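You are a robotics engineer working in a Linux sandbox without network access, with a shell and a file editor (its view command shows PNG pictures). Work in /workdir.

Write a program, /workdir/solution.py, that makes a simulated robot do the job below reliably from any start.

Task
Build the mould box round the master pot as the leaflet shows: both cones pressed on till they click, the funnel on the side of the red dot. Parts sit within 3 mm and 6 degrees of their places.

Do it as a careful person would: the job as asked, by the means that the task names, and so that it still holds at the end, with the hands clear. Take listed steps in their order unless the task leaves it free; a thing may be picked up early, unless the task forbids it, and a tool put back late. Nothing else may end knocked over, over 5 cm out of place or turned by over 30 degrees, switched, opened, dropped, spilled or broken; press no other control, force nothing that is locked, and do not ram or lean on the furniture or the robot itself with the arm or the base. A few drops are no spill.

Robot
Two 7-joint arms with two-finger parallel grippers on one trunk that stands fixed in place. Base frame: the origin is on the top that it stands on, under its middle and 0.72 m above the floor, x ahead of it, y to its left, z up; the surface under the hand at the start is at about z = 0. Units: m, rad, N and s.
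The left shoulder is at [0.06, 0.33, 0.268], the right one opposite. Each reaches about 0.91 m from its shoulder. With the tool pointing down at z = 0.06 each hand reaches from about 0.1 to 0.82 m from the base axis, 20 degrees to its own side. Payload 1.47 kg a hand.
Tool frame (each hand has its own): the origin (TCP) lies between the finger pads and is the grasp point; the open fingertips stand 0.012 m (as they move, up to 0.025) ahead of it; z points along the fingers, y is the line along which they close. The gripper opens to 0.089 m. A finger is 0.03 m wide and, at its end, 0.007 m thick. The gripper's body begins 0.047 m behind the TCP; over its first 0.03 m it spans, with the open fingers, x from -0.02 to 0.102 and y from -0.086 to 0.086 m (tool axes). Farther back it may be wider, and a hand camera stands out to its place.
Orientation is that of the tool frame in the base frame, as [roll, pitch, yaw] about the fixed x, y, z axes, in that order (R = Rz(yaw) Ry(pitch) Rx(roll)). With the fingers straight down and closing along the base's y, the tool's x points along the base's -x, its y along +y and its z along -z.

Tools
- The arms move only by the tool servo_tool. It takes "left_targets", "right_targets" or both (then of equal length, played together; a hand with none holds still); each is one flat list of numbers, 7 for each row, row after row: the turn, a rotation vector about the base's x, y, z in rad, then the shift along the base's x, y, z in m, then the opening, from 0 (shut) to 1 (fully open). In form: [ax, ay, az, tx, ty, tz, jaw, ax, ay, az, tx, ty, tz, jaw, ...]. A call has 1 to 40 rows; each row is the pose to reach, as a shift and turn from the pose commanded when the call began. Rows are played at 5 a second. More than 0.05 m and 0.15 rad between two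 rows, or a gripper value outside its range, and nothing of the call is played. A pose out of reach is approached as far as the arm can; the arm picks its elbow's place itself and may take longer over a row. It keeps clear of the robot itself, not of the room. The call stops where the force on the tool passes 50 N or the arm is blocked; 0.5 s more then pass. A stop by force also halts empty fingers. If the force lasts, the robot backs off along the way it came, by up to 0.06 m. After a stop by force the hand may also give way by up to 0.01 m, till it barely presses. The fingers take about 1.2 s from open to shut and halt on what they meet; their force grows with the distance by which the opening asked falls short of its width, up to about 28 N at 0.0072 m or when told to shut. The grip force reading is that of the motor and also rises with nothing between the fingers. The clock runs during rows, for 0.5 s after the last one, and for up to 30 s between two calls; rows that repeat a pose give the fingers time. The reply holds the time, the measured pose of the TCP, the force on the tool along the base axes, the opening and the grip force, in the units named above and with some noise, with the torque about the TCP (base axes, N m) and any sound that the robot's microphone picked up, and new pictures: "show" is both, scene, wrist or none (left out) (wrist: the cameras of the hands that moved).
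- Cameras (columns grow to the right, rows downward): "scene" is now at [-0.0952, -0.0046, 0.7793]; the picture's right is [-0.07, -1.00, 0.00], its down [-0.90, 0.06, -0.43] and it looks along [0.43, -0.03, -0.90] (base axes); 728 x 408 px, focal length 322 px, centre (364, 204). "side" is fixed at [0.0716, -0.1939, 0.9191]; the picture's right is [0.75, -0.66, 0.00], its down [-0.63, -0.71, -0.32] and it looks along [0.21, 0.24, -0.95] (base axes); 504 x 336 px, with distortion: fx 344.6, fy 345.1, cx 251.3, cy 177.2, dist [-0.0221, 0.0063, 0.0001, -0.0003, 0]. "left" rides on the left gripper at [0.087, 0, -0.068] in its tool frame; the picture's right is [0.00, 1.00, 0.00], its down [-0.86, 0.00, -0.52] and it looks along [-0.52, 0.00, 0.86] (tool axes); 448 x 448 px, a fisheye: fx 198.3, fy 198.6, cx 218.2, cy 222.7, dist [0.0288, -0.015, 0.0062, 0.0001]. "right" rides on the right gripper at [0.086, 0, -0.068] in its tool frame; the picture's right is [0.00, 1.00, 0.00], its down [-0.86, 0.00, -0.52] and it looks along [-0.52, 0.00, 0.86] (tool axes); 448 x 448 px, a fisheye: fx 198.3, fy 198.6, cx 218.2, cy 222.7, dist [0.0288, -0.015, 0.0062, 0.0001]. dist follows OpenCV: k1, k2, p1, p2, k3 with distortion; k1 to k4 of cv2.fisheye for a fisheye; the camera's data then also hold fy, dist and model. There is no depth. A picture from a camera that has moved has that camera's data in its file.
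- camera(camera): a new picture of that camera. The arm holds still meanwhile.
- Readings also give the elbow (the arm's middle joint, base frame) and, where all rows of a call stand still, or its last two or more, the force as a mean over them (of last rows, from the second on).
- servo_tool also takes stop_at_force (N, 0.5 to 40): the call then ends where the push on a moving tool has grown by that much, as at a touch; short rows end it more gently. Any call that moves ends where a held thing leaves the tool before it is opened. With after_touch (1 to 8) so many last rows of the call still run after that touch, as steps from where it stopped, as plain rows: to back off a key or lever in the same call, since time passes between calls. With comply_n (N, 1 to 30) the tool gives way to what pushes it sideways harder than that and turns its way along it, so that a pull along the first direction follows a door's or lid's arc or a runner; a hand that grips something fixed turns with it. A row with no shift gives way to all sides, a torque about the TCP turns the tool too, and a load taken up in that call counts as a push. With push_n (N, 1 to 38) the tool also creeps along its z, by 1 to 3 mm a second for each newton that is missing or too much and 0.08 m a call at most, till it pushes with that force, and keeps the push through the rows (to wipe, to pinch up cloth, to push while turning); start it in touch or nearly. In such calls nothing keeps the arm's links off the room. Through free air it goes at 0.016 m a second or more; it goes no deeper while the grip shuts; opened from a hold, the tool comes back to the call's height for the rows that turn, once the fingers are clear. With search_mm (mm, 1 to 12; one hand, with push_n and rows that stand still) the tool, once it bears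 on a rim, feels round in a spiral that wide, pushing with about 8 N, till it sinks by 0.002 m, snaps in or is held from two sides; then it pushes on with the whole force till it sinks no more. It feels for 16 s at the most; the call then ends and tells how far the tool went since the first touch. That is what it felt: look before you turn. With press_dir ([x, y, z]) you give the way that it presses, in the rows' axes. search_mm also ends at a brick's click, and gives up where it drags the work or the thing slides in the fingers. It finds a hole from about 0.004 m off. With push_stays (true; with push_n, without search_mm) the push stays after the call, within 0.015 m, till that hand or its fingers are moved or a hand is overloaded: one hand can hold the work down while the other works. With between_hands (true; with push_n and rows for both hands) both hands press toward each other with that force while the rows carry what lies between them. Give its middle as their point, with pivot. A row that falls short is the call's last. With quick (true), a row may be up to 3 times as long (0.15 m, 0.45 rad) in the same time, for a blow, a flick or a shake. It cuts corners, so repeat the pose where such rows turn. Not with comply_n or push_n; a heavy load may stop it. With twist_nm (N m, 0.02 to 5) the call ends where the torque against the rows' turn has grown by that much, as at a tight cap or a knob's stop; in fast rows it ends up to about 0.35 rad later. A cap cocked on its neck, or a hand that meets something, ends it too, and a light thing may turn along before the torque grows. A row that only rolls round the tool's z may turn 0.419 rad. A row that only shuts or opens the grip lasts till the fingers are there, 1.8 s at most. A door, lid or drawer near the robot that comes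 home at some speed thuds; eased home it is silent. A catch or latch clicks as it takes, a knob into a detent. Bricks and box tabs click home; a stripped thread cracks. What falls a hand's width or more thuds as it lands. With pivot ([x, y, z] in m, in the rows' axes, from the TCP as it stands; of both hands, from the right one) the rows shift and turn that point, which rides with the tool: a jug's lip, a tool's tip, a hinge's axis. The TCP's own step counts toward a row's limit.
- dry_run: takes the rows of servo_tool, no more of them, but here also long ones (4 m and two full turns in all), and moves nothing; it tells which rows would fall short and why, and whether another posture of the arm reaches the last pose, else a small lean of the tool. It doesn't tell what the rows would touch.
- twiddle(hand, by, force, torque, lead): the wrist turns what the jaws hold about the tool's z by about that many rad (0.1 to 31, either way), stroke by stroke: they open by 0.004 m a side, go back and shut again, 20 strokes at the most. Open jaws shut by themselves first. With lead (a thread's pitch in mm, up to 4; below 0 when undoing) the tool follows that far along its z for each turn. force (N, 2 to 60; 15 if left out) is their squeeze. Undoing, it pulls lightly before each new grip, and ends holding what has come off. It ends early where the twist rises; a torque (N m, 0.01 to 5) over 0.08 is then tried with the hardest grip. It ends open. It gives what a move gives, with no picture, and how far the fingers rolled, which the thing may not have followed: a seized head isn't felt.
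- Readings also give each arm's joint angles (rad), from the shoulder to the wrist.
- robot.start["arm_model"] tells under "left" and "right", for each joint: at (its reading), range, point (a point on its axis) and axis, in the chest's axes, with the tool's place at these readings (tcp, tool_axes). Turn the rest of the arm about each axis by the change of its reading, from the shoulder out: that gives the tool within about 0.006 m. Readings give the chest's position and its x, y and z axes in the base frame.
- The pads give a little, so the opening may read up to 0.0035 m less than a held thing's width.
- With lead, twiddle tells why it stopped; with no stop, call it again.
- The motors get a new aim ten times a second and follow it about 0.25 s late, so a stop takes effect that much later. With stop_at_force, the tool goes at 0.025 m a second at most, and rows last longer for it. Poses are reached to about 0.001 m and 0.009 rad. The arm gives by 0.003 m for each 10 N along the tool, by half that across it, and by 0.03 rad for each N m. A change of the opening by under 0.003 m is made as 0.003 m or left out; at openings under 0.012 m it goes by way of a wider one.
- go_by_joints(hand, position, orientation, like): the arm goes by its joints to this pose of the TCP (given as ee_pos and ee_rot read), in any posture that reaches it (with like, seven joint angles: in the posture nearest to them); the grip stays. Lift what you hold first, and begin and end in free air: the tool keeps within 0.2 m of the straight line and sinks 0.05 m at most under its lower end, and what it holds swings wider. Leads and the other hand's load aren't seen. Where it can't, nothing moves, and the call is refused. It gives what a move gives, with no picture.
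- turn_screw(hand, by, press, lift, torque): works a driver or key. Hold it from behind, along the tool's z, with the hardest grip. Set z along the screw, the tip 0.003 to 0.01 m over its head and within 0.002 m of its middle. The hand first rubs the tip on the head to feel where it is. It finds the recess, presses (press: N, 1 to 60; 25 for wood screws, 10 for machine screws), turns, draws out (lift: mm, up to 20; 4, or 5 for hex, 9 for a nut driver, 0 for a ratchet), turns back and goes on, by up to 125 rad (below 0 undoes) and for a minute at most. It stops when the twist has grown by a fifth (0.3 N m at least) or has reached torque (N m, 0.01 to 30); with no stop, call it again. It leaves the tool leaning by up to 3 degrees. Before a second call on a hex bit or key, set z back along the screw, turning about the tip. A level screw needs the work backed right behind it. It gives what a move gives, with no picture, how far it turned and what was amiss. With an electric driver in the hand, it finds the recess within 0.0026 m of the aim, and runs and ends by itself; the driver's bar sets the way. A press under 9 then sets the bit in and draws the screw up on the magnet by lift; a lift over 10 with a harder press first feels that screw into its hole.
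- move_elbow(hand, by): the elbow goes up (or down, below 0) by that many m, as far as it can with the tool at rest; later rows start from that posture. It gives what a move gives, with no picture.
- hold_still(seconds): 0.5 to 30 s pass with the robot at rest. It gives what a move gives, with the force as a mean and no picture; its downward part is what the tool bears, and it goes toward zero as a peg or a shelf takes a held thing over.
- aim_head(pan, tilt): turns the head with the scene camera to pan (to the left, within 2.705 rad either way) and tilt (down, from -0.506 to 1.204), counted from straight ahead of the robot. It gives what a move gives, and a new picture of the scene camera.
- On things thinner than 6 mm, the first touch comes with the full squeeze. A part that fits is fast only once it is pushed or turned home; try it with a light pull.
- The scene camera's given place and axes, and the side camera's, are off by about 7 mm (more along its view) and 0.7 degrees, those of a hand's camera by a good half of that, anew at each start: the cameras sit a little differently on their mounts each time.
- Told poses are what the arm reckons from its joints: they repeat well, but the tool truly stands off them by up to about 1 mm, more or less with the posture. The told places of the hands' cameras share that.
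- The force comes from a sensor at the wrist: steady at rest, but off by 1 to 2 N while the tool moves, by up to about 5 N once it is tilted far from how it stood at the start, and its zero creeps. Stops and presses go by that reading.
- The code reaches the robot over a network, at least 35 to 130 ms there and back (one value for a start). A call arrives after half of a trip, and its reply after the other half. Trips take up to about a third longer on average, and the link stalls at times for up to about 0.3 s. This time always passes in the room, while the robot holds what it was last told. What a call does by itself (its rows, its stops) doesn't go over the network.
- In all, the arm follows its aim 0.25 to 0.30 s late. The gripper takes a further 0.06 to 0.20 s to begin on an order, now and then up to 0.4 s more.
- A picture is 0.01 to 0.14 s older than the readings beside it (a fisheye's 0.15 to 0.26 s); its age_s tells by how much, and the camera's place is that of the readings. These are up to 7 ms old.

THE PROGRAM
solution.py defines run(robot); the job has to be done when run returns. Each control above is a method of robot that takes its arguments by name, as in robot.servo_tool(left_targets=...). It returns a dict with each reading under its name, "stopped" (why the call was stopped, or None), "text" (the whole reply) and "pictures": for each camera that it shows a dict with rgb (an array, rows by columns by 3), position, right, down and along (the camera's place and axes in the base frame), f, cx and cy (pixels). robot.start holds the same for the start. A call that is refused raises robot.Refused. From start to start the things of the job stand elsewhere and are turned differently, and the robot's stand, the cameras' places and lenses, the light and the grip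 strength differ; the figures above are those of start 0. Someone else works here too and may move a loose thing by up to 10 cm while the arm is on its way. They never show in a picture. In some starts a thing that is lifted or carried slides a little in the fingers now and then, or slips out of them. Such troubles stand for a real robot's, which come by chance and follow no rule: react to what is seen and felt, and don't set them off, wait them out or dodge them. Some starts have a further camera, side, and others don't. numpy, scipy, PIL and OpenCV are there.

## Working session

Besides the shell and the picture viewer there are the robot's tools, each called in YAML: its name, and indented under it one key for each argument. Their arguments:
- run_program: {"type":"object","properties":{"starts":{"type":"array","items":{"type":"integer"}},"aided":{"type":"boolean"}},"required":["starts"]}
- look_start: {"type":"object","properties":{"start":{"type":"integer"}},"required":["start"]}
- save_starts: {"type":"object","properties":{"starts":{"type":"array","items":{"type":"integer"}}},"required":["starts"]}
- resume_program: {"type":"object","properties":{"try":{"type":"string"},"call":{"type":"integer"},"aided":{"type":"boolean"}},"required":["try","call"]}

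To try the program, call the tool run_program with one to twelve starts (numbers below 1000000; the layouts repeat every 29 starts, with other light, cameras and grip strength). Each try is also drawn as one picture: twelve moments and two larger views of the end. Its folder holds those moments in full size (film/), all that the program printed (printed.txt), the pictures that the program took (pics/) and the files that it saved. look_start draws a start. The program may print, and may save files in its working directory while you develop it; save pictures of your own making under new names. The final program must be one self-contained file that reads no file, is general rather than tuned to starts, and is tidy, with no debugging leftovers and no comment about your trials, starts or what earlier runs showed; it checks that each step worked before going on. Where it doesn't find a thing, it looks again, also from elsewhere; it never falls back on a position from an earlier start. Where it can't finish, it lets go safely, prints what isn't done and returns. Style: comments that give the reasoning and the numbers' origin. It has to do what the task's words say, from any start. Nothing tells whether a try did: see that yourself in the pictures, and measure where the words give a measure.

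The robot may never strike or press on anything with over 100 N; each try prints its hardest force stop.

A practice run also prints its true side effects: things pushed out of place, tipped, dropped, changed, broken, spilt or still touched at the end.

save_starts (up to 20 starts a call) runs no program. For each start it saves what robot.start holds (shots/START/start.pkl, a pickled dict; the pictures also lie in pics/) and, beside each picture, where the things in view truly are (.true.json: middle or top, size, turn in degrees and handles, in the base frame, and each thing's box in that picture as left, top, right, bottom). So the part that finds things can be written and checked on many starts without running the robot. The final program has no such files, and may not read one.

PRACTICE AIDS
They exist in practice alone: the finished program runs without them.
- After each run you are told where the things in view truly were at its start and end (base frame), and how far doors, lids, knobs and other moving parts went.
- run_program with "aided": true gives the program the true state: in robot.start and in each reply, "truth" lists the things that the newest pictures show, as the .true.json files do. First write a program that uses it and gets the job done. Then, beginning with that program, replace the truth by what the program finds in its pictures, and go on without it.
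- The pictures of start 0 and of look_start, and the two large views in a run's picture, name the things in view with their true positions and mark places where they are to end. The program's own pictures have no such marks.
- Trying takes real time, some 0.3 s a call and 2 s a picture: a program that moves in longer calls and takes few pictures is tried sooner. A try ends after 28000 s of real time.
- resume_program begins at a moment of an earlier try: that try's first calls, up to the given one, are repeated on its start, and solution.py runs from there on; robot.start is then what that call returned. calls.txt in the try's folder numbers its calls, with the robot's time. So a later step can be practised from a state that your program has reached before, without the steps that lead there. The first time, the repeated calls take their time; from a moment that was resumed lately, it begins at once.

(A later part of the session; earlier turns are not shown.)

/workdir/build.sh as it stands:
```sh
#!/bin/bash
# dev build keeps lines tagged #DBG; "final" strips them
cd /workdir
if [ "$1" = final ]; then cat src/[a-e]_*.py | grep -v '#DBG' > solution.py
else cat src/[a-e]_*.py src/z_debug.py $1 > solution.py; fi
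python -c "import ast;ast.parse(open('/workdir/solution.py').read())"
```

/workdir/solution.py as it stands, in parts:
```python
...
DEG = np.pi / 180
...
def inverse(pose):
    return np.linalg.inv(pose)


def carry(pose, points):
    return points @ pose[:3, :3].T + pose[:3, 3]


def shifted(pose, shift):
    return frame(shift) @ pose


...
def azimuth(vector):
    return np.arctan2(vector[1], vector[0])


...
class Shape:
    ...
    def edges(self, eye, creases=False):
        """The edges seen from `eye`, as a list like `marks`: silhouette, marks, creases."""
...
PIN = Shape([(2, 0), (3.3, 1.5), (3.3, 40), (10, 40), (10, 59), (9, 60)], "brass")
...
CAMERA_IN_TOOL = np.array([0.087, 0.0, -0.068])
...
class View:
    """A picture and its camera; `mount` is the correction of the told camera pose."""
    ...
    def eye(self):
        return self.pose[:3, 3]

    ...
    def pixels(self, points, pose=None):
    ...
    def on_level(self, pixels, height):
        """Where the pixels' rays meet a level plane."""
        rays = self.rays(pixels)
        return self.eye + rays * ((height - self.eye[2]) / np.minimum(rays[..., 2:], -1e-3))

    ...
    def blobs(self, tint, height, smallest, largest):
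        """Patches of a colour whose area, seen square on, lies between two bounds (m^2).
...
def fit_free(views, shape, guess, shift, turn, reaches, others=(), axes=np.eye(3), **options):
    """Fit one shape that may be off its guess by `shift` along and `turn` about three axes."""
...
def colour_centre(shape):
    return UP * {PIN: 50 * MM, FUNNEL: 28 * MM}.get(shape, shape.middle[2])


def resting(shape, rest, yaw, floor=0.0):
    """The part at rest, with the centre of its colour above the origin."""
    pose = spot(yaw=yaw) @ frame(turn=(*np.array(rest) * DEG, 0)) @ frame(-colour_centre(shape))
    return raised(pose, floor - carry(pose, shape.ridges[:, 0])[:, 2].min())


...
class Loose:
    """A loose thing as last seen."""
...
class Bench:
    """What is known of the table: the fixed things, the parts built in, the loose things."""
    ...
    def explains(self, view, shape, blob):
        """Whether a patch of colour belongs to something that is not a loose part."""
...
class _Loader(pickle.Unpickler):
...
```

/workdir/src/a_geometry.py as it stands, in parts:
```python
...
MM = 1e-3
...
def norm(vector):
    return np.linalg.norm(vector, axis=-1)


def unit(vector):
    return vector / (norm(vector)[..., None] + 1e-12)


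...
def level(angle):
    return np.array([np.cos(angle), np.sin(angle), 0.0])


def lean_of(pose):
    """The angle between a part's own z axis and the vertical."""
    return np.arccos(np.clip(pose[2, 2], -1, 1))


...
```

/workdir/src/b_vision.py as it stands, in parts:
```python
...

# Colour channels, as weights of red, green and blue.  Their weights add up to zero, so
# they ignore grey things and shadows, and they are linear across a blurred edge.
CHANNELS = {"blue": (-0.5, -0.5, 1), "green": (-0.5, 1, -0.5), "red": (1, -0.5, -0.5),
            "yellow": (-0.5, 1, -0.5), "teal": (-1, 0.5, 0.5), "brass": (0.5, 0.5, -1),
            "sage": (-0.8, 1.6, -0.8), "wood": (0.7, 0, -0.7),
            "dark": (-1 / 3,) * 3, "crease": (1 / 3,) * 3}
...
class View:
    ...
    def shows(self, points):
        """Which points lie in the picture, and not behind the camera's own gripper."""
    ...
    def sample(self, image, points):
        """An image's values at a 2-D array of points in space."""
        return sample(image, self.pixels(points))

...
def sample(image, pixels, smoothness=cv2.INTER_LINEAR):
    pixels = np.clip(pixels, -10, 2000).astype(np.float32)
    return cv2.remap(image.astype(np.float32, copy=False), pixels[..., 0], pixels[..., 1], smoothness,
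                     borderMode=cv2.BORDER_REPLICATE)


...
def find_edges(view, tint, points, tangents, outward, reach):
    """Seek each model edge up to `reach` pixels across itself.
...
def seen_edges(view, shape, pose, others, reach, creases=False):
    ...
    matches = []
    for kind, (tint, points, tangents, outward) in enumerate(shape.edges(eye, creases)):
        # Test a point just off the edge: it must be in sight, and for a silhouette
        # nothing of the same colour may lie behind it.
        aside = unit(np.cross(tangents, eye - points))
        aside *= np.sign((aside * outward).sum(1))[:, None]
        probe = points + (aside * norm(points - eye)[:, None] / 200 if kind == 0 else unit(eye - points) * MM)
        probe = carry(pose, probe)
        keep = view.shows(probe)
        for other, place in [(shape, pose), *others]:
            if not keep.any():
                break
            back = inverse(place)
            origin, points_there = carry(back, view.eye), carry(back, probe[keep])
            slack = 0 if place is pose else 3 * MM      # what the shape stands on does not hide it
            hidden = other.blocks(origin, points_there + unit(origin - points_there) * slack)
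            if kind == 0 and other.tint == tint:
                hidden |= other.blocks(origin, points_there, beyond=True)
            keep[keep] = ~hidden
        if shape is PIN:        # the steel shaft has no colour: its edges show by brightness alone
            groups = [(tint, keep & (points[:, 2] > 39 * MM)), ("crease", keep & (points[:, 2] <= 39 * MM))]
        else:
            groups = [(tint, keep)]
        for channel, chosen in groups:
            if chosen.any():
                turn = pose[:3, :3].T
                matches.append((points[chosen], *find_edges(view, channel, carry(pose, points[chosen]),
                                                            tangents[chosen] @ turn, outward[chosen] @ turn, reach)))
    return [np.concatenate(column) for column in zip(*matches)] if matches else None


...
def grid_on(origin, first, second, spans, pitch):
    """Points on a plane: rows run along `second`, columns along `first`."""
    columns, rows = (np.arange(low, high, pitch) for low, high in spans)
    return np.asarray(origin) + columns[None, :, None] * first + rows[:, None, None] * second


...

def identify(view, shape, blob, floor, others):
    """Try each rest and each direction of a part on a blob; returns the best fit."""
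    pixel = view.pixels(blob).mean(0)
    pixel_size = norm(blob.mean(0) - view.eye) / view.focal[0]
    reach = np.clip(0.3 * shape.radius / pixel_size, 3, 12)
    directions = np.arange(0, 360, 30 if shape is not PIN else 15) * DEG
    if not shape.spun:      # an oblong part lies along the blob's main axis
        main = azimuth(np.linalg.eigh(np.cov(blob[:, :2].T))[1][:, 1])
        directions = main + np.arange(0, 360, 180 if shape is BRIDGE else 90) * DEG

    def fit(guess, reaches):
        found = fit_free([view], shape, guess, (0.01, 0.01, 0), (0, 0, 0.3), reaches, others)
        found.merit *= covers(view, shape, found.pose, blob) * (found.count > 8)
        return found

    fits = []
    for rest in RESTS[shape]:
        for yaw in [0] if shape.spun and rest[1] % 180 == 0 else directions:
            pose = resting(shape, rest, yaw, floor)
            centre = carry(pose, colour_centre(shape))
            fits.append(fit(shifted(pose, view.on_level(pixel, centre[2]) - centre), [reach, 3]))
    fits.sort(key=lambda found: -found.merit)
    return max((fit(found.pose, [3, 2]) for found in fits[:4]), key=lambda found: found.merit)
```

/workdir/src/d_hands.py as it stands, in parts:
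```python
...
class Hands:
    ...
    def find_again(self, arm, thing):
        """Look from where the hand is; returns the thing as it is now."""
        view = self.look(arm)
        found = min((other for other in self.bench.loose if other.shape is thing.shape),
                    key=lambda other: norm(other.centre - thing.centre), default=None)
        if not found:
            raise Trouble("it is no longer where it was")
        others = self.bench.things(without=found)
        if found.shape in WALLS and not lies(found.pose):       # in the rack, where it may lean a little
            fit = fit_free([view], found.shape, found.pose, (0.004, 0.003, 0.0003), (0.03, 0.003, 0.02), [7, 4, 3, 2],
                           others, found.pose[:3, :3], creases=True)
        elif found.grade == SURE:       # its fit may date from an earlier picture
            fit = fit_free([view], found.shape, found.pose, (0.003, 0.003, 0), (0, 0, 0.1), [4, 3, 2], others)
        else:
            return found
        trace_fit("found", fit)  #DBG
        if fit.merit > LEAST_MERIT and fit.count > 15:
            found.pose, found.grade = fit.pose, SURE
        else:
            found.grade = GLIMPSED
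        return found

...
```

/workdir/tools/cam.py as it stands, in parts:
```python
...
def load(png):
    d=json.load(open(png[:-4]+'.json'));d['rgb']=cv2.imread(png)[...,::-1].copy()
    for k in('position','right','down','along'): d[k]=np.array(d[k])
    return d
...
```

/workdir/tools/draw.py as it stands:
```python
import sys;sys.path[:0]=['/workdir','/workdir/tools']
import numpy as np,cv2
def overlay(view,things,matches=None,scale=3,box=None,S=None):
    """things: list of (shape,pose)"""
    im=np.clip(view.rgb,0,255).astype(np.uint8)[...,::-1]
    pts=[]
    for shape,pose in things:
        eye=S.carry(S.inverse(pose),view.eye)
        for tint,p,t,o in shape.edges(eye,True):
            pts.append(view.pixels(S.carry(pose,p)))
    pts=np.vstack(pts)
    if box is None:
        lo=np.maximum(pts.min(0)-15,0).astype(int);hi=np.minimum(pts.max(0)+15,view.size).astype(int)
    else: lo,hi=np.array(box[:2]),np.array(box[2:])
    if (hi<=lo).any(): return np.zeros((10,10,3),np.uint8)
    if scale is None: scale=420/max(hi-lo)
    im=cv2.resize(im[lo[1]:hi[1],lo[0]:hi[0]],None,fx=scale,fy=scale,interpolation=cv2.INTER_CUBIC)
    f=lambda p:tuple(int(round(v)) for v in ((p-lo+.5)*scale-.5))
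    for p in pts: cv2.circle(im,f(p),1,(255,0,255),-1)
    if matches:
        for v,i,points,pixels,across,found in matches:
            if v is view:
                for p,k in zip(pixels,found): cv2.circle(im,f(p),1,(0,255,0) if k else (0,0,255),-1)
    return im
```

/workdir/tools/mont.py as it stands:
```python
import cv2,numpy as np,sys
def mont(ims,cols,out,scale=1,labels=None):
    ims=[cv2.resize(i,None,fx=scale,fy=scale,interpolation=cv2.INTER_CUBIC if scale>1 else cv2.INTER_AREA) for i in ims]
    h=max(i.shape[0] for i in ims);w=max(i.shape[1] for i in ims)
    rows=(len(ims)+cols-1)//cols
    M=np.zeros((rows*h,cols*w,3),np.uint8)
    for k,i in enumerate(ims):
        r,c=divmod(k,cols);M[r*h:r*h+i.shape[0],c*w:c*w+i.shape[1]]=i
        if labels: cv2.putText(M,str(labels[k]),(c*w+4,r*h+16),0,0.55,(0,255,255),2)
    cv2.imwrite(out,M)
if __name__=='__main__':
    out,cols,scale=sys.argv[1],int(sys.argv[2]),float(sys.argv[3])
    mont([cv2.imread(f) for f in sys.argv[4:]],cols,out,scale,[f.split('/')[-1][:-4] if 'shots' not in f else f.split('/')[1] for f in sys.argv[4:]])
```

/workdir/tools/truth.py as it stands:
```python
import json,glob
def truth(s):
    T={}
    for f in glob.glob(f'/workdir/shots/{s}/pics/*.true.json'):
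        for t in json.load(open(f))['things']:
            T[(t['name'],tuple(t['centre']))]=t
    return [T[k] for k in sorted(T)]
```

resume_program:
  try: "013_start0"
  call: 245
  aided: true

```text
start 0: the program ran to its end; ended at 437 s after 107 calls; force stops 0; side effects: mb weight is still touched; picture: runs/014_start0/film.png
truly, at the start (base frame, m): master pot middle [0.454, -0.089, 0.024], turned 87.0 degrees; long wall middle [0.257, 0.215, 0.046], turned -90.0 degrees; short wall middle [0.367, 0.215, 0.046], turned -90.0 degrees; long wall middle [0.312, 0.215, 0.046], turned -90.0 degrees; short wall middle [0.422, 0.215, 0.046], turned -90.0 degrees; pouring bridge middle [0.138, -0.078, 0.012], turned 133.0 degrees; weight pin middle [0.281, -0.202, 0.01], turned 63.0 degrees; small funnel middle [0.253, -0.311, 0.021], turned -108.0 degrees; register cone middle [0.308, -0.133, 0.007], turned 166.0 degrees; register cone middle [0.39, -0.146, 0.007], turned 33.0 degrees; mould box leaflet middle [0.635, -0.001, 0.128], turned -91.0 degrees
truly, at the end (base frame, m): master pot middle [0.338, 0.0, 0.04], turned 110.0 degrees; long wall middle [0.293, 0.0, 0.046], turned -90.0 degrees; short wall middle [0.337, -0.053, 0.046], turned -180.0 degrees; long wall middle [0.381, 0.0, 0.046], turned -90.0 degrees; short wall middle [0.337, 0.053, 0.046], turned 0.0 degrees; pouring bridge middle [0.338, 0.0, 0.084], turned -90.0 degrees; weight pin middle [0.281, -0.202, 0.008], turned 64.0 degrees; small funnel middle [0.253, -0.311, 0.021], turned -108.0 degrees; register cone middle [0.31, 0.036, 0.026], turned -68.0 degrees; sliding pin middle [0.327, -0.515, 0.016], turned -83.0 degrees; sliding pin middle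 [0.267, -0.515, 0.016], turned -91.0 degrees; sliding pin middle [0.267, -0.57, 0.016], turned -95.0 degrees; votive mould middle [0.417, -0.54, 0.025], turned 90.0 degrees; sliding pin middle [0.327, -0.57, 0.016], turned -87.0 degrees; mould box leaflet middle [0.635, -0.001, 0.128], turned -91.0 degrees; short wooden wick middle [0.422, -0.825, 0.043], turned -90.0 degrees
s]    fit plate: x [-0.5 -0.  -0.7 -0.4 -0.3  2.6] share 0.76 merit 0.67 n 96
[300 370s] CHECKPOINT overSHORT_WALL6 real 181s
[301 377s] DEPTH SHORT_WALL 3 [-0.17  0.55  1.56] [0.4 0.1 0.5] True None
[302 378s] DEPTH SHORT_WALL 8 [ 0.63 -0.35  0.86] [0.2 0.1 0.5] True None
[307 382s]    fit seated: x [ 0.5  0.2 -0.2  2.1 -3.4 -3. ] share 0.96 merit 0.73 n 99
[307 382s] CHECKPOINT built7 real 190s
[311 389s]    fit sure: x [-0.1 -0.  -0.   0.  -0.  -0.7] share 0.86 merit 0.64 n 133
[311 389s] map BRIDGE[138 -79] l0 y133 g2 e[ 0 -1  0] ; all: BFHP
[311 389s]    fit found: x [ 0.  0. -0.  0. -0.  0.] share 0.87 merit 0.64 n 133
[313 389s] plan left cost 2.7 pick [138 -79  32] h-47 t0 open 50 place [337  -1 104] h90 t-0 asked 2
[316 394s] map  ; all: BFHP
[316 394s]    fit found: x [ 0.1  0.4 -0.   0.  -0.  -1.9] share 0.87 merit 0.56 n 134
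[323 403s] gripped 34.0 of 34; off [-0.4 -0.1 -0.3] F [0.2 0.1 0.3]
[328 411s]    fit held: x [-1.4  0.2 -0.4  1.2 -9.8 -0.7] share 0.73 merit 0.48 n 146
[328 411s]    fit plate: x [-0.   0.2 -0.8 -0.7  0.8  0.8] share 0.67 merit 0.62 n 49
[331 412s]    fit held: x [ 0.4  0.3 -0.4 -2.3  5.1 -0.1] share 0.71 merit 0.50 n 140
[331 412s]    fit plate: x [ 0.4  0.3 -0.8  2.7  0.7  2.6] share 0.58 merit 0.55 n 64
[334 415s] CHECKPOINT overBRIDGE7 real 212s
[335 417s] DEPTH BRIDGE 3 [ 0.06 -0.28  1.69] [0.5 0.2 0.2] True None
[336 419s] DEPTH BRIDGE 8 [ 0.26 -0.78  1.69] [0.1 0.  0.4] True None
[341 423s]    fit seated: x [ 0.7  1.6  3.1 33.6  0.4  4.8] share 0.75 merit 0.49 n 146
[341 423s] CHECKPOINT built8 real 217s
[345 428s]    fit sure: x [-0.4 -0.8  0.  -0.   0.   0.7] share 0.55 merit 0.36 n 86
[345 428s] map PIN[ 288 -230] l90 y61 g2 e[  7 -28   0] | HOLDER[ 313 -271] l0 y180 g1 ; all: FHP
[345 428s]    fit found: x [-0.1  0.2  0.   0.  -0.  -6.7] share 0.56 merit 0.36 n 81
[347 428s] plan left cost 2.5 pick [ 303 -204   29] h60 t-13 open 36 place [337  18 125] h-90 t77 asked 2
[350 432s] map PIN[ 288 -230] l90 y60 g2 e[  7 -28   0] | FUNNEL[ 252 -314] l0 y4 g1 e[-1 -3  0] | HOLDER[ 313 -271] l0 y179 g1 ; all: FHP
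[350 432s]    fit found: x [ -1.7  -2.2   0.   -0.    0.  -14.8] share 0.60 merit 0.44 n 73
           ~~~~~~~~~^^^^^^^^^^^^^^
  File "solution.py", line 1236, in take
    self.pick_up(arm, thing, way)
    ~~~~~~~~~~~~^^^^^^^^^^^^^^^^^
  File "solution.py", line 1244, in pick_up
    raise Trouble("the fingers touched something on the way down")
<run_path>.Trouble: the fingers touched something on the way down
```

```bash
cd /workdir && head -n 32 runs/014_start0/printed.txt | cut -c1-200; cd runs/014_start0; python ../../tools/mont.py /workdir/view/m.png 5 1 $(ls fit_*.jpg | tail -20);  python ../../tools/mont.py /workdir/view/m2.png 4 1 $(ls pics/*.png | tail -12)
```

```text
[247 299s] plan right cost 2.0 pick [368 215  82] h90 t0 open 22 place [338 -55  82] h0 t0 asked 2
[250 303s] map FUNNEL[ 255 -315] l0 y8 g1 e[ 2 -4  0] | BRIDGE[138 -81] l0 y133 g1 e[ 0 -3  0] | PIN[ 288 -236] l90 y63 g1 e[  7 -34   0] | HOLDER[ 313 -273] l0 y-0 g1 ; all: BFHP
[250 303s]    fit found: x [ 2.   0.7 -0.1 -3.5  1.4 -0.8] share 1.00 merit 0.89 n 111
[257 312s] gripped 6.1 of 6; off [-0.3  0.6 -0.7] F [ 0.8 -0.1 -0.1]
[262 319s]    fit held: x [  2.2   1.3  -0.8  -3.8 -19.7  -2.9] share 0.99 merit 0.81 n 104
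[262 319s]    fit plate: x [-0.7 -0.  -0.1 -0.   0.   2.2] share 0.74 merit 0.57 n 152
[265 320s]    fit held: x [ 0.1 -0.1 -0.1  0.   1.5  0.2] share 0.98 merit 0.82 n 105
[265 320s]    fit plate: x [-0.3  0.  -0.1 -2.1 -0.5  1.4] share 0.83 merit 0.69 n 143
[268 323s] CHECKPOINT overSHORT_WALL5 real 148s
[269 327s] DEPTH SHORT_WALL 3 [-0.24  0.36 43.76] [ 0.9 -0.3  0.5] True None
[270 331s] DEPTH SHORT_WALL 8 [-0.04  0.26  1.86] [ 1.  -0.7  0.5] True None
[275 335s]    fit seated: x [-0.2  0.1 -0.5  2.7  4.8 -0.6] share 0.93 merit 0.81 n 71
[275 335s] CHECKPOINT built6 real 158s
[279 341s] plan left cost 2.4 pick [423 215  82] h-90 t0 open 22 place [338  51  82] h0 t0 asked 2
[282 350s] map  ; all: BFHP
[282 350s]    fit found: x [ 0.9 -0.3 -0.1  4.  -1.9 -6.1] share 0.95 merit 0.74 n 111
[289 359s] gripped 6.1 of 6; off [-0.8 -0.2  0. ] F [ 0.3 -0.1  0. ]
[294 366s]    fit held: x [ -0.7   1.1  -0.9  -0.4 -12.3   4. ] share 0.92 merit 0.74 n 93
[294 366s]    fit plate: x [-0.2  0.  -0.5 -0.4 -0.8  2.4] share 0.71 merit 0.63 n 97
[297 367s]    fit held: x [-0.4 -0.1  0.6 -1.1 -2.  -1.2] share 0.93 merit 0.75 n 94
[297 367s]    fit plate: x [-0.5 -0.  -0.7 -0.4 -0.3  2.6] share 0.76 merit 0.67 n 96
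[300 370s] CHECKPOINT overSHORT_WALL6 real 181s
[301 377s] DEPTH SHORT_WALL 3 [-0.17  0.55  1.56] [0.4 0.1 0.5] True None
[302 378s] DEPTH SHORT_WALL 8 [ 0.63 -0.35  0.86] [0.2 0.1 0.5] True None
[307 382s]    fit seated: x [ 0.5  0.2 -0.2  2.1 -3.4 -3. ] share 0.96 merit 0.73 n 99
[307 382s] CHECKPOINT built7 real 190s
[311 389s]    fit sure: x [-0.1 -0.  -0.   0.  -0.  -0.7] share 0.86 merit 0.64 n 133
[311 389s] map BRIDGE[138 -79] l0 y133 g2 e[ 0 -1  0] ; all: BFHP
[311 389s]    fit found: x [ 0.  0. -0.  0. -0.  0.] share 0.87 merit 0.64 n 133
[313 389s] plan left cost 2.7 pick [138 -79  32] h-47 t0 open 50 place [337  -1 104] h90 t-0 asked 2
[316 394s] map  ; all: BFHP
[316 394s]    fit found: x [ 0.1  0.4 -0.   0.  -0.  -1.9] share 0.87 merit 0.56 n 134
```

View /workdir/view/m.png

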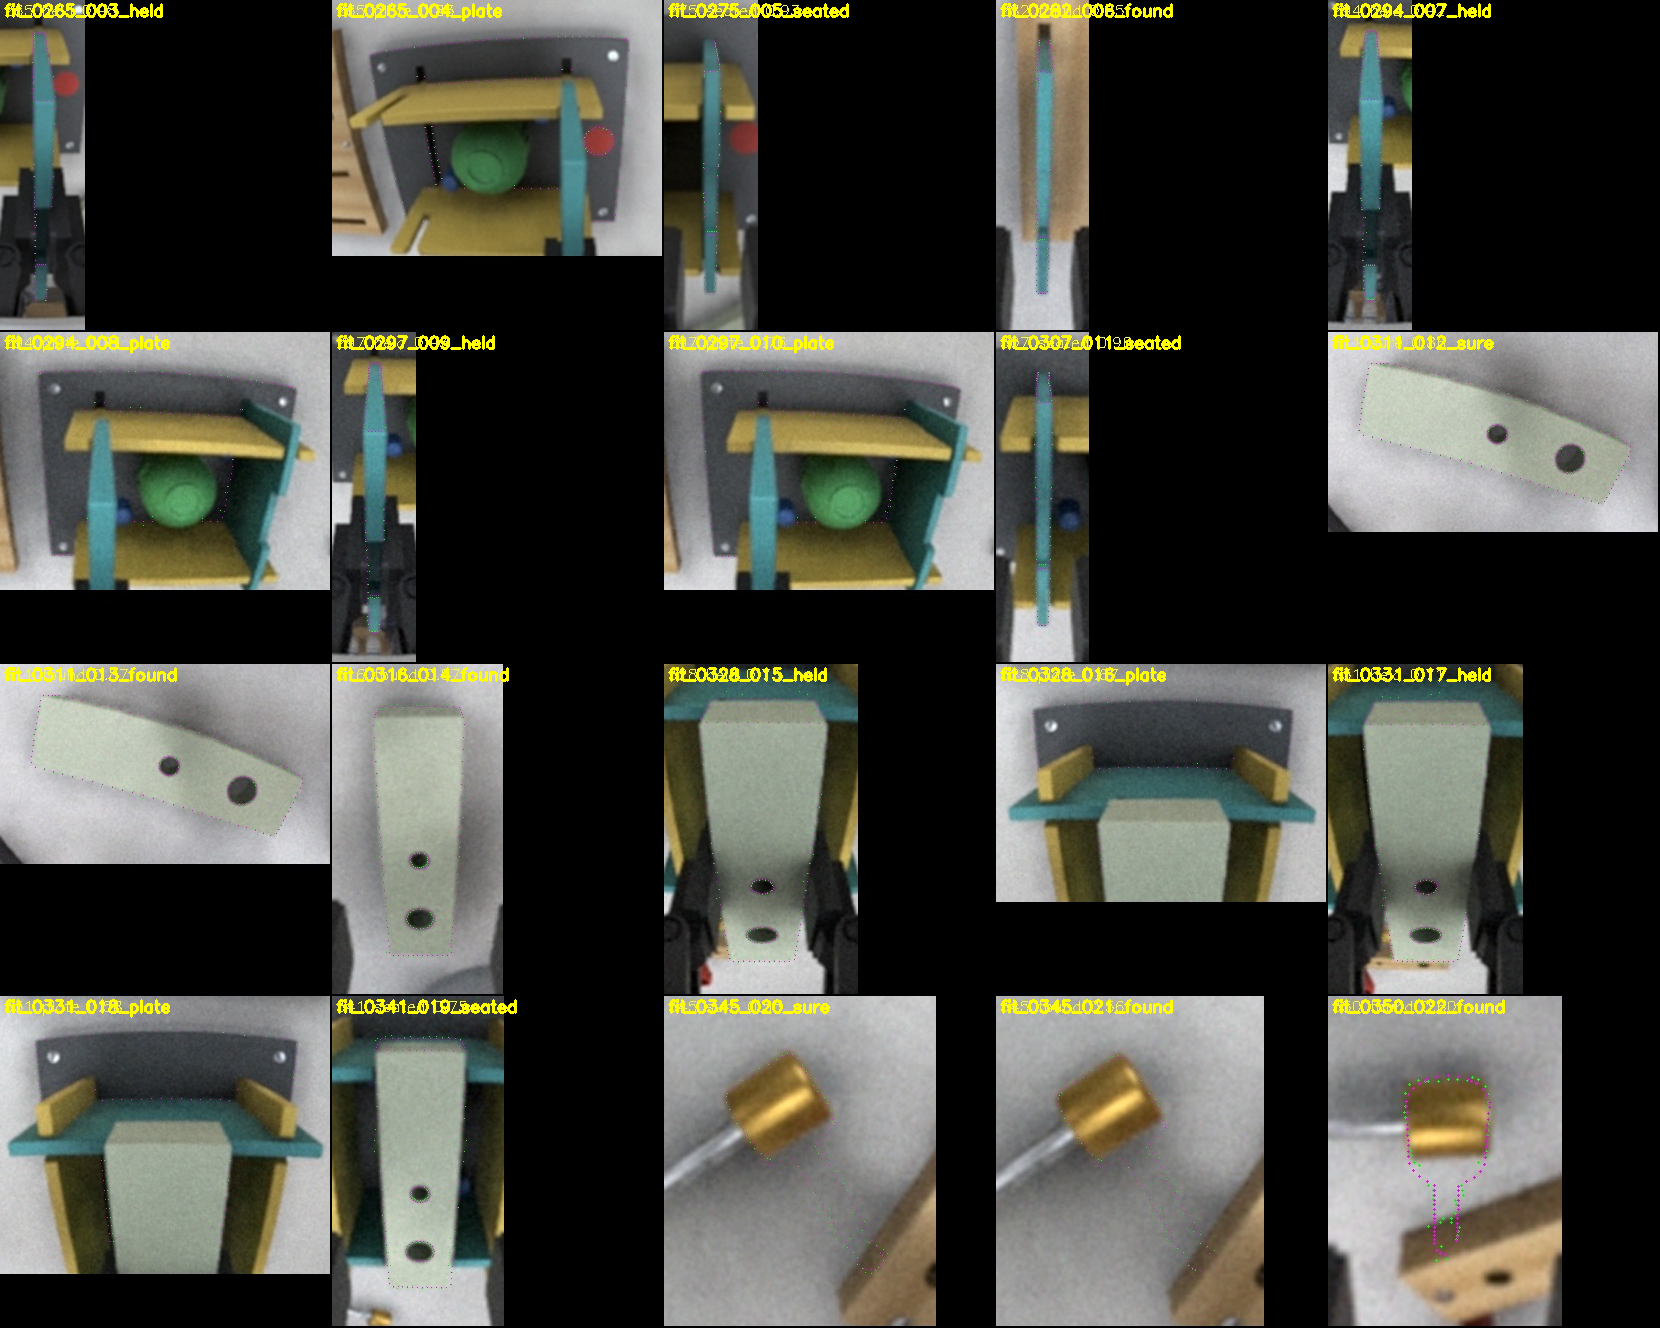

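View /workdir/view/m2.png

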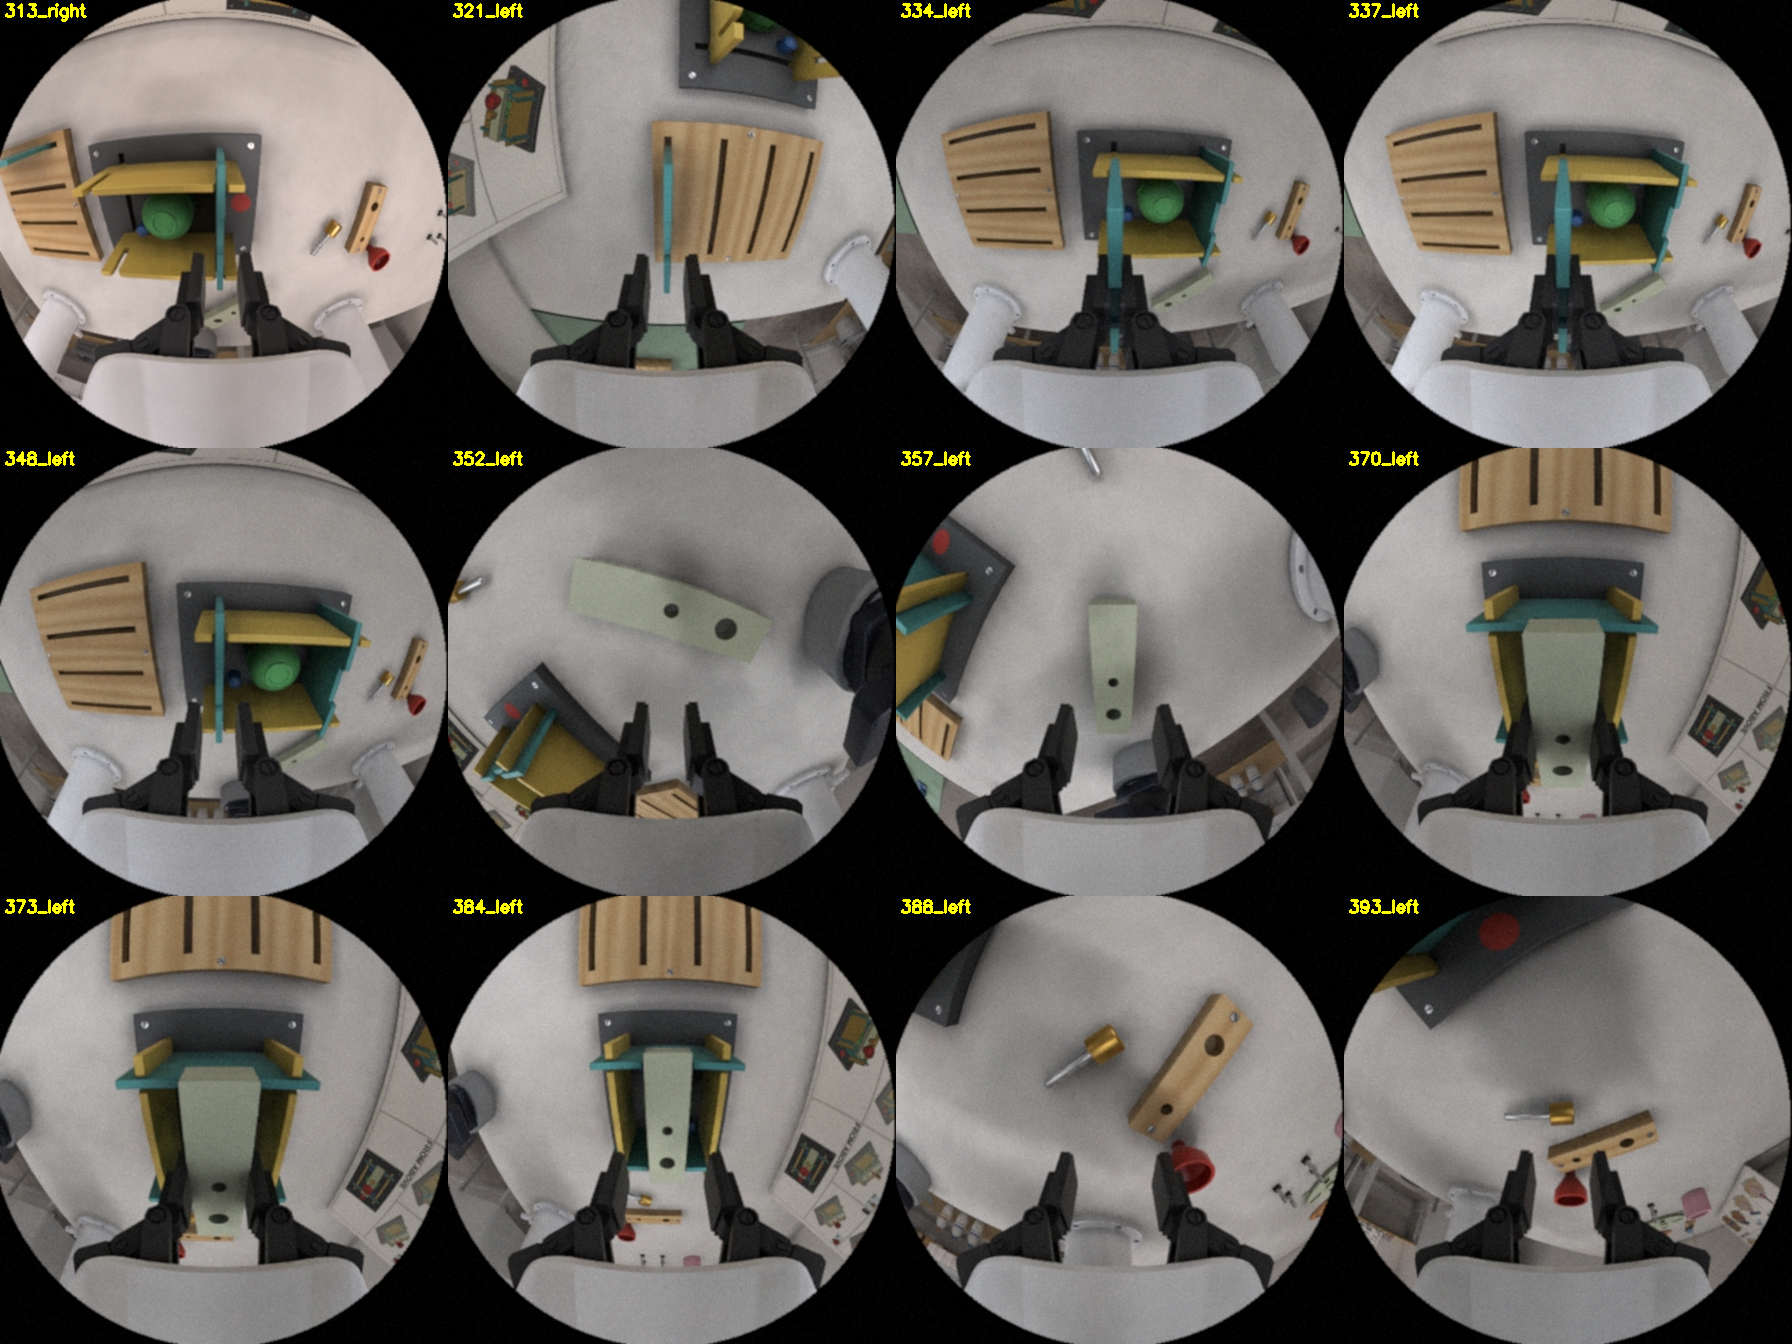

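```bash
cd /workdir && cat tools/t_det.py | head -40; cat tools/cam.py | head -30; cat runs/014_start0/pics/388_left.json | head -c 900
```

```text
import sys,time,pickle,glob;sys.path[:0]=['/workdir','/workdir/tools']
import solution as S
from solution import *
from draw import overlay
from mont import mont
from t_cal import getview
from truth import truth
V=[getview(f) for f in sorted(glob.glob('runs/006_start0/shot_*right.pkl'))]
guess=spot(.342,0,0,-np.pi/2)
F=Fit(V,lambda x:[(PLATE,guess@spot(x[0],x[1],0,x[2]))],[.02,.02,.1,.006,.006,.008,.01,.01,.01],[12,8,5,3,2,2],others=[(BOSS,guess)],lens=lambda x:frame(x[3:6],x[6:9]))
print(np.round(F.x*1000,2),F.pose[:3,3],F.merit)
mount=frame(F.x[3:6],F.x[6:9]);plate=F.pose
N={'register cone':CONE,'master pot':POT,'weight pin':PIN,'small funnel':FUNNEL,'pouring bridge':BRIDGE}
T=[t for t in truth(0) if t['name'] in N]
if __name__=='__main__':
  ims=[];L=[]
  for f in sorted(glob.glob('runs/004_start0/shot_*right.pkl'))[4:]+sorted(glob.glob('runs/007_start0/shot_*right.pkl'))+sorted(glob.glob('runs/006_start0/shot_*right.pkl'))[:4]:
    v=getview(f,mount)
    for name,shape in N.items():
        for b in v.blobs(shape.tint,0.01 if shape in(CONE,PIN) else 0.025,*np.array(AREAS[shape])*1e-4):
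            c=b.mean(0)
            if c[0]>0.5 or norm(c-v.eye)>0.3: continue
            t0=time.time();r=identify(v,shape,b,0,[(PLATE,plate)])
            m=carry(r.pose,shape.middle)
            t=min((t for t in T if t['name']==name),key=lambda t:norm(t['centre']-m))
            e=(m-t['centre'])*1000
            yaw=azimuth(r.pose[:3,0 if shape is BRIDGE else 2])/DEG
            print(f[5:8],f[-13:-10],name[:12].ljust(12),'d%.2f'%norm(c-v.eye),'n',len(b),'err',np.round(e,1),'lean',round(lean_of(r.pose)/DEG),'yaw',round(yaw),t['yaw'],'m%.2f s%.2f'%(r.merit,r.share),r.count,'%.1fs'%(time.time()-t0))
            if norm(c-v.eye)<0.2: ims.append(cv2.resize(overlay(v,[(shape,r.pose)],r.matches,None,S=S),None,fx=.5,fy=.5,interpolation=cv2.INTER_AREA));L.append('%s %.2f'%(f[-13:-10],r.merit))
  mont(ims,7,'view/a.png',1,L)
import numpy as np,cv2,json,pickle
def load(png):
    d=json.load(open(png[:-4]+'.json'));d['rgb']=cv2.imread(png)[...,::-1].copy()
    for k in('position','right','down','along'): d[k]=np.array(d[k])
    return d
def proj(p,X):
    X=np.asarray(X,float)-p['position']
    x,y,z=X@p['right'],X@p['down'],X@p['along']
    if p.get('model')=='fisheye':
        r=np.hypot(x,y)+1e-12;t=np.arctan2(r,z);k=p['dist'];t2=t*t
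        d=t*(1+t2*(k[0]+t2*(k[1]+t2*(k[2]+t2*k[3]))))/r
        return np.stack([p['cx']+p['f']*x*d,p['cy']+p['fy']*y*d],-1)
    return np.stack([p['cx']+p['f']*x/z,p['cy']+p['f']*y/z],-1)
def ray(p,uv):
    uv=np.asarray(uv,float)
    x=(uv[...,0]-p['cx'])/p['f'];y=(uv[...,1]-p['cy'])/p.get('fy',p['f'])
    if p.get('model')=='fisheye':
        d=np.hypot(x,y)+1e-12;t=d.copy();k=p['dist']
        for _ in range(8):
            t2=t*t;t=d/(1+t2*(k[0]+t2*(k[1]+t2*(k[2]+t2*k[3]))))
        x,y,z=x/d*np.sin(t),y/d*np.sin(t),np.cos(t)
    else: z=np.ones_like(x)
    v=x[...,None]*p['right']+y[...,None]*p['down']+z[...,None]*p['along']
    return v/np.linalg.norm(v,axis=-1,keepdims=True)
def ortho(p,c,ex,ey,w,h,res,grid=None):
    a=(np.arange(int(w/res))+.5)*res-w/2;b=(np.arange(int(h/res))+.5)*res-h/2
    X=np.array(c)+a[None,:,None]*np.array(ex)+b[:,None,None]*np.array(ey)
    uv=proj(p,X).astype(np.float32)
    im=cv2.remap(p['rgb'],uv[...,0],uv[...,1],cv2.INTER_CUBIC)[...,::-1].copy()
    if grid:
{"position": [0.3167, -0.2087, 0.1373], "right": [0.4995, -0.8663, 0.0046], "down": [-0.7402, -0.4242, 0.5217], "along": [-0.45, -0.264, -0.8531], "f": 198.3, "cx": 218.2, "cy": 222.7, "fy": 198.6, "dist": [0.0288, -0.015, 0.0062, 0.0001], "model": "fisheye", "age_s": 0.225}
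```

```bash
cd /workdir && cat > tools/ld.py <<'E'
import sys,json,glob,time,pickle
sys.path[:0]=['/workdir','/workdir/tools']
import solution as S
from solution import *
from solution import _Loader
from mont import mont
def picture(png):
    d=json.load(open(png[:-4]+'.json'));d['rgb']=cv2.imread(png)[...,::-1].copy()
    return d
CAM=np.eye(4);CAM[:3,:3]=Rotation.from_matrix(np.array([[0,1,0],[-.856,0,-.517],[-.517,0,.856]]).T).as_matrix();CAM[:3,3]=CAMERA_IN_TOOL
def state(path):
    st=_Loader(open(path,'rb')).load()
    b=Bench();vars(b).update(st['bench']);b.loose=[Loose(**t) for t in st['loose']]
    return b,dict(zip(('left','right'),st['arms']))
def view(png,arms=None,opening=0.04):
    name=png[:-4].split('_')[-1]
    if name not in('left','right'): return View(picture(png))
    v=View(picture(png),arms[name]['mount'] if arms else np.eye(4),None,opening)
    v.tool=v.told@inverse(CAM)
    return v
def tile(v,things,matches=(),size=400,pad=25):
    im=np.clip(v.rgb,0,255).astype(np.uint8)[...,::-1]
    P=np.vstack([v.pixels(carry(p,e[1])) for s,p in things for e in s.edges(carry(inverse(p),v.eye))])
    lo=np.maximum(P.min(0)-pad,0).astype(int);hi=np.minimum(P.max(0)+pad,v.size).astype(int)
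    sc=size/max(hi-lo)
    im=cv2.resize(im[lo[1]:hi[1],lo[0]:hi[0]],None,fx=sc,fy=sc,interpolation=cv2.INTER_CUBIC)
    F=[m[3][m[5]] for m in matches if m[0] is v]
    for pts,c in ((np.vstack(F) if F else [],(0,255,0)),(P,(255,0,255))):
        for q in pts: cv2.circle(im,tuple(int(a) for a in np.round((q-lo+.5)*sc-.5)),1,c,-1)
    return im
E
cat > tools/t_pin.py <<'E'
from ld import *
b,arms=state('runs/014_start0/state_built8.pkl')
for f in ('388','393'):
    v=view(f'runs/014_start0/pics/{f}_left.png',arms)
    blob=[x for x in v.blobs('brass',.01,.5e-4,9e-4) if not b.explains(v,PIN,x)][0]
    pixel=v.pixels(blob).mean(0);out=[]
    for yaw in np.arange(0,360,15):
        pose=resting(PIN,(0,90),yaw*DEG);c=carry(pose,colour_centre(PIN))
        F=fit_free([v],PIN,shifted(pose,v.on_level(pixel,c[2])-c),(0.01,0.01,0),(0,0,.3),[12,3])
        out.append(f"{yaw}>{azimuth(F.pose[:3,2])/DEG:.0f}:{F.merit:.2f}")
    print(*out)
    t=resting(PIN,(0,90),-27*DEG);t=shifted(t,v.on_level(pixel,.01)-carry(t,colour_centre(PIN)))
    F=fit_free([v],PIN,t,(0.01,0.01,0),(0,0,.3),[4,3,2]);print(F.merit,azimuth(F.pose[:3,2])/DEG)
    cv2.imwrite(f'view/p{f}.png',np.hstack([cv2.resize(a,(600,600)) for a in (tile(v,[(PIN,F.pose)],F.matches,600),)]))
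E
python tools/t_pin.py && python tools/mont.py view/m.png 2 1 view/p388.png view/p393.png
```

```text
0>-4:0.24 15>17:0.17 30>33:0.16 45>47:0.22 60>60:0.29 75>76:0.24 90>86:0.25 105>104:0.18 120>117:0.15 135>132:0.19 150>152:0.23 165>166:0.23 180>179:0.16 195>-165:0.20 210>-148:0.16 225>-135:0.20 240>-118:0.25 255>-107:0.21 270>-89:0.18 285>-75:0.17 300>-60:0.20 315>-41:0.25 330>-29:0.17 345>-22:0.30
0.3935058739830742 -29.90719142891943
0>-16:0.22 15>12:0.18 30>38:0.22 45>50:0.31 60>61:0.37 75>77:0.25 90>89:0.20 105>104:0.20 120>119:0.17 135>131:0.22 150>141:0.28 165>158:0.31 180>178:0.23 195>-167:0.22 210>-151:0.17 225>-134:0.20 240>-120:0.34 255>-105:0.21 270>-88:0.15 285>-72:0.17 300>-58:0.29 315>-34:0.36 330>-28:0.28 345>-23:0.35
0.44567341890187323 -28.533361931686553
```

View /workdir/view/m.png

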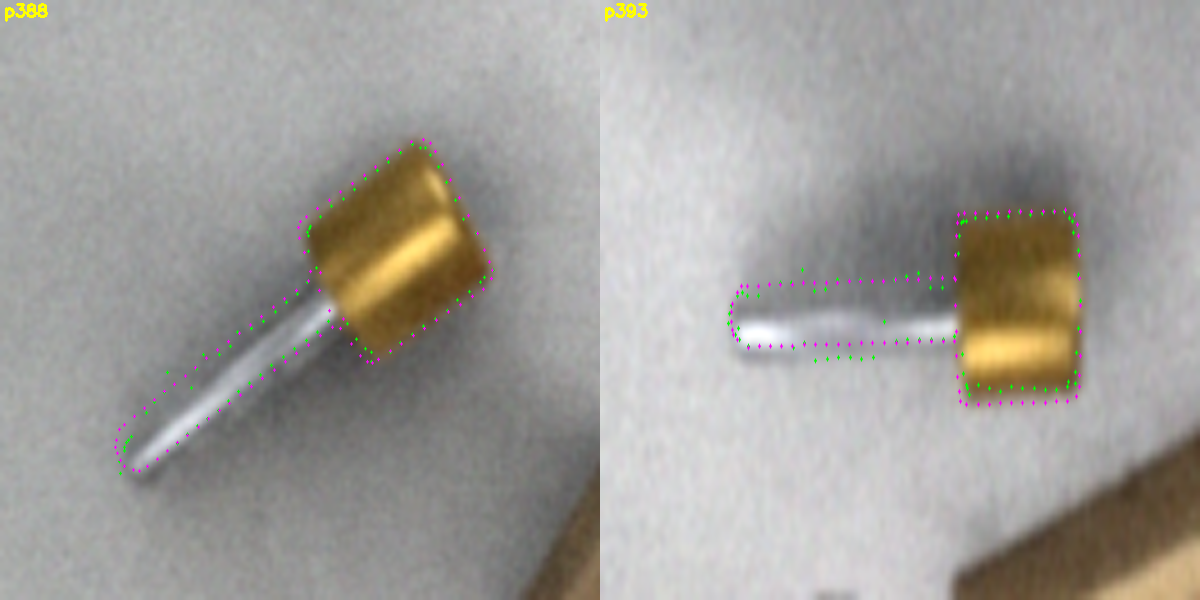

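```bash
cd /workdir && python - <<'E'
def sub(f,a,b):
    s=open(f).read(); assert a in s,(f,a); open(f,'w').write(s.replace(a,b))
V='src/b_vision.py'
sub(V,"""        if shape is PIN:        # the steel shaft has no colour: its edges show by brightness alone
            groups = [(tint, keep & (points[:, 2] > 39 * MM)), ("crease", keep & (points[:, 2] <= 39 * MM))]
        else:
            groups = [(tint, keep)]
        for channel, chosen in groups:
            if chosen.any():
                turn = pose[:3, :3].T
                matches.append((points[chosen], *find_edges(view, channel, carry(pose, points[chosen]),
                                                            tangents[chosen] @ turn, outward[chosen] @ turn, reach)))
""","""        if keep.any():
            turn = pose[:3, :3].T
            matches.append((points[keep], *find_edges(view, tint, carry(pose, points[keep]),
                                                      tangents[keep] @ turn, outward[keep] @ turn, reach)))
""")
sub(V,"""        keep = view.shows(probe)
""","""        keep = view.shows(probe)
        if shape is PIN:        # only its head has a colour
            keep &= points[:, 2] > 39 * MM
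""")
sub(V,"""# Colour channels, as weights of red, green and blue.  Their weights add up to zero, so
# they ignore grey things and shadows, and they are linear across a blurred edge.""","""# Channels, as weights of red, green and blue; they are linear across a blurred edge.  Where
# the weights add up to zero they ignore grey things and shadows.  The pale bridge needs a
# share of brightness too, to stand out from the yellow walls.""")
sub(V,'"sage": (-0.8, 1.6, -0.8)','"sage": (-0.7, 1.7, -0.7)')
sub(V,'''def identify(view, shape, blob, floor, others):''','''def pin_direction(view, head):
    """Which way a lying pin's head points.  The steel shaft is as grey as the table, so its
    edges are faint, but it shows as a streak that is lighter or darker than both its sides."""
    def streak(yaw):
        strip = grid_on(head, level(yaw + np.pi / 2), -level(yaw), ((-0.007, 0.007), (0.014, 0.046)), 0.7 * MM)
        strip = view.sample(view.channel("crease"), strip)
        sides = np.array([strip[:, 5:-5] - strip[:, :-10], strip[:, 5:-5] - strip[:, 10:]])
        return max(np.sqrt(np.maximum((sign * sides).min(0), 0)).mean(0).max() for sign in (1, -1))

    return max(np.arange(0, 360, 1.5) * DEG, key=streak)


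def identify(view, shape, blob, floor, others):''')
sub(V,"""    directions = np.arange(0, 360, 30 if shape is not PIN else 15) * DEG
    if not shape.spun:""","""    directions, doubt = np.arange(0, 360, 30) * DEG, 0.3
    if shape is PIN:
        directions, doubt = [pin_direction(view, view.on_level(pixel, floor + PIN.depth))], 0.01
    if not shape.spun:""")
sub(V,"(0.01, 0.01, 0), (0, 0, 0.3), reaches","(0.01, 0.01, 0), (0, 0, doubt), reaches")
sub('src/d_hands.py',"""            fit = fit_free([view], found.shape, found.pose, (0.003, 0.003, 0), (0, 0, 0.1), [4, 3, 2], others)""",
"""            fit = fit_free([view], found.shape, found.pose, (0.003, 0.003, 0), (0, 0, 0.01), [6, 4, 4], others)""")
E
./build.sh; cat > tools/t_pin.py <<'E'
from ld import *
from truth import truth
for run,st in (('011_start0','state_stood'),('013_start0','state_built5'),('014_start0','state_built8')):
  b,arms=state(f'runs/{run}/{st}.pkl')
  for f in sorted(glob.glob(f'runs/{run}/pics/*t.png')):
    v=view(f,arms)
    for blob in [x for x in v.blobs('brass',.01,.5e-4,9e-4) if norm(x.mean(0)[:2]-(.3,-.21))<.03]:
        F=identify(v,PIN,blob,0,[])
        print(f[-13:],'d %.2f'%norm(blob.mean(0)-v.eye),'steep %.0f'%(np.arccos(unit(v.eye-blob.mean(0))[2])/DEG),'yaw %.1f'%(azimuth(F.pose[:3,2])/DEG),'lean %.0f'%(lean_of(F.pose)/DEG),np.round(carry(F.pose,PIN.middle)*1000,1),'%.2f'%F.merit)
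E
python tools/t_pin.py
```

```text
/000_left.png d 0.49 steep 42 yaw -13.5 lean 180 [ 301.1 -219.5   30. ] 0.45
000_right.png d 0.37 steep 12 yaw -124.3 lean 180 [ 299.3 -214.8   30. ] 0.69
/016_left.png d 0.32 steep 56 yaw -20.2 lean 180 [ 295.4 -219.    30. ] 0.66
/021_left.png d 0.30 steep 41 yaw 152.3 lean 180 [ 296.1 -215.3   30. ] 0.61
036_right.png d 0.33 steep 56 yaw -18.0 lean 90 [ 284.9 -210.2   10. ] 0.27
041_right.png d 0.37 steep 51 yaw -18.9 lean 180 [ 298.1 -221.9   30. ] 0.57
046_right.png d 0.28 steep 49 yaw 137.2 lean 180 [ 296.9 -218.    30. ] 0.57
051_right.png d 0.15 steep 29 yaw -28.6 lean 90 [ 281.4 -204.    10. ] 0.46
058_right.png d 0.20 steep 46 yaw -22.6 lean 90 [ 280.6 -205.4   10. ] 0.41
086_right.png d 0.28 steep 56 yaw -6.4 lean 180 [ 300. -222.   30.] 0.41
092_right.png d 0.33 steep 57 yaw -16.4 lean 90 [ 280.2 -208.1   10. ] 0.37
106_right.png d 0.28 steep 62 yaw -15.0 lean 90 [ 279.7 -210.2   10. ] 0.38
109_right.png d 0.27 steep 64 yaw -14.9 lean 90 [ 280.1 -210.5   10. ] 0.43
124_right.png d 0.29 steep 55 yaw -17.8 lean 90 [ 280.1 -208.7   10. ] 0.35
130_right.png d 0.27 steep 58 yaw -25.6 lean 90 [ 278.3 -205.1   10. ] 0.48
156_right.png d 0.36 steep 59 yaw 69.0 lean 90 [ 291.5 -242.8   10. ] 0.49
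186_right.png d 0.37 steep 63 yaw -9.0 lean 90 [ 278.1 -207.8   10. ] 0.00
192_right.png d 0.26 steep 52 yaw -7.1 lean 180 [ 297.2 -218.1   30. ] 0.59
205_right.png d 0.29 steep 61 yaw -18.0 lean 90 [ 281.  -209.4   10. ] 0.39
208_right.png d 0.29 steep 64 yaw -18.1 lean 90 [ 280.8 -209.8   10. ] 0.42
219_right.png d 0.31 steep 56 yaw -17.9 lean 90 [ 281.4 -208.2   10. ] 0.37
224_right.png d 0.58 steep 69 yaw -84.0 lean 90 [ 299.5 -207.1   10. ] 0.00
237_right.png d 0.37 steep 61 yaw -28.5 lean 90 [ 281.9 -208.1   10. ] 0.00
240_right.png d 0.36 steep 62 yaw -24.0 lean 90 [ 280.7 -205.9   10. ] 0.00
253_right.png d 0.58 steep 69 yaw -79.5 lean 90 [ 299.6 -209.9   10. ] 0.00
280_right.png d 0.38 steep 56 yaw -14.7 lean 90 [ 280.2 -208.3   10. ] 0.38
281_right.png d 0.38 steep 56 yaw -14.7 lean 90 [ 280.5 -208.6   10. ] 0.41
299_right.png d 0.32 steep 41 yaw 149.9 lean 180 [ 296.2 -217.1   30. ] 0.57
303_right.png d 0.31 steep 42 yaw 149.6 lean 180 [ 296.5 -217.    30. ] 0.52
313_right.png d 0.29 steep 45 yaw 146.9 lean 180 [ 296.4 -217.4   30. ] 0.53
/334_left.png d 0.38 steep 51 yaw -25.7 lean 180 [ 295.2 -218.2   30. ] 0.67
/337_left.png d 0.37 steep 52 yaw -27.7 lean 180 [ 295.3 -218.3   30. ] 0.64
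/348_left.png d 0.36 steep 56 yaw -23.9 lean 180 [ 295.1 -218.9   30. ] 0.65
/352_left.png d 0.24 steep 57 yaw -27.0 lean 90 [ 278.9 -202.4   10. ] 0.00
/373_left.png d 0.36 steep 60 yaw -92.6 lean 90 [ 289.  -190.1   10. ] 0.60
/384_left.png d 0.38 steep 54 yaw 86.6 lean 90 [ 296.8 -243.4   10. ] 0.47
/388_left.png d 0.13 steep 10 yaw -28.2 lean 90 [ 280.9 -202.7   10. ] 0.37
/393_left.png d 0.17 steep 42 yaw -28.5 lean 90 [ 280.6 -202.9   10. ] 0.40
```

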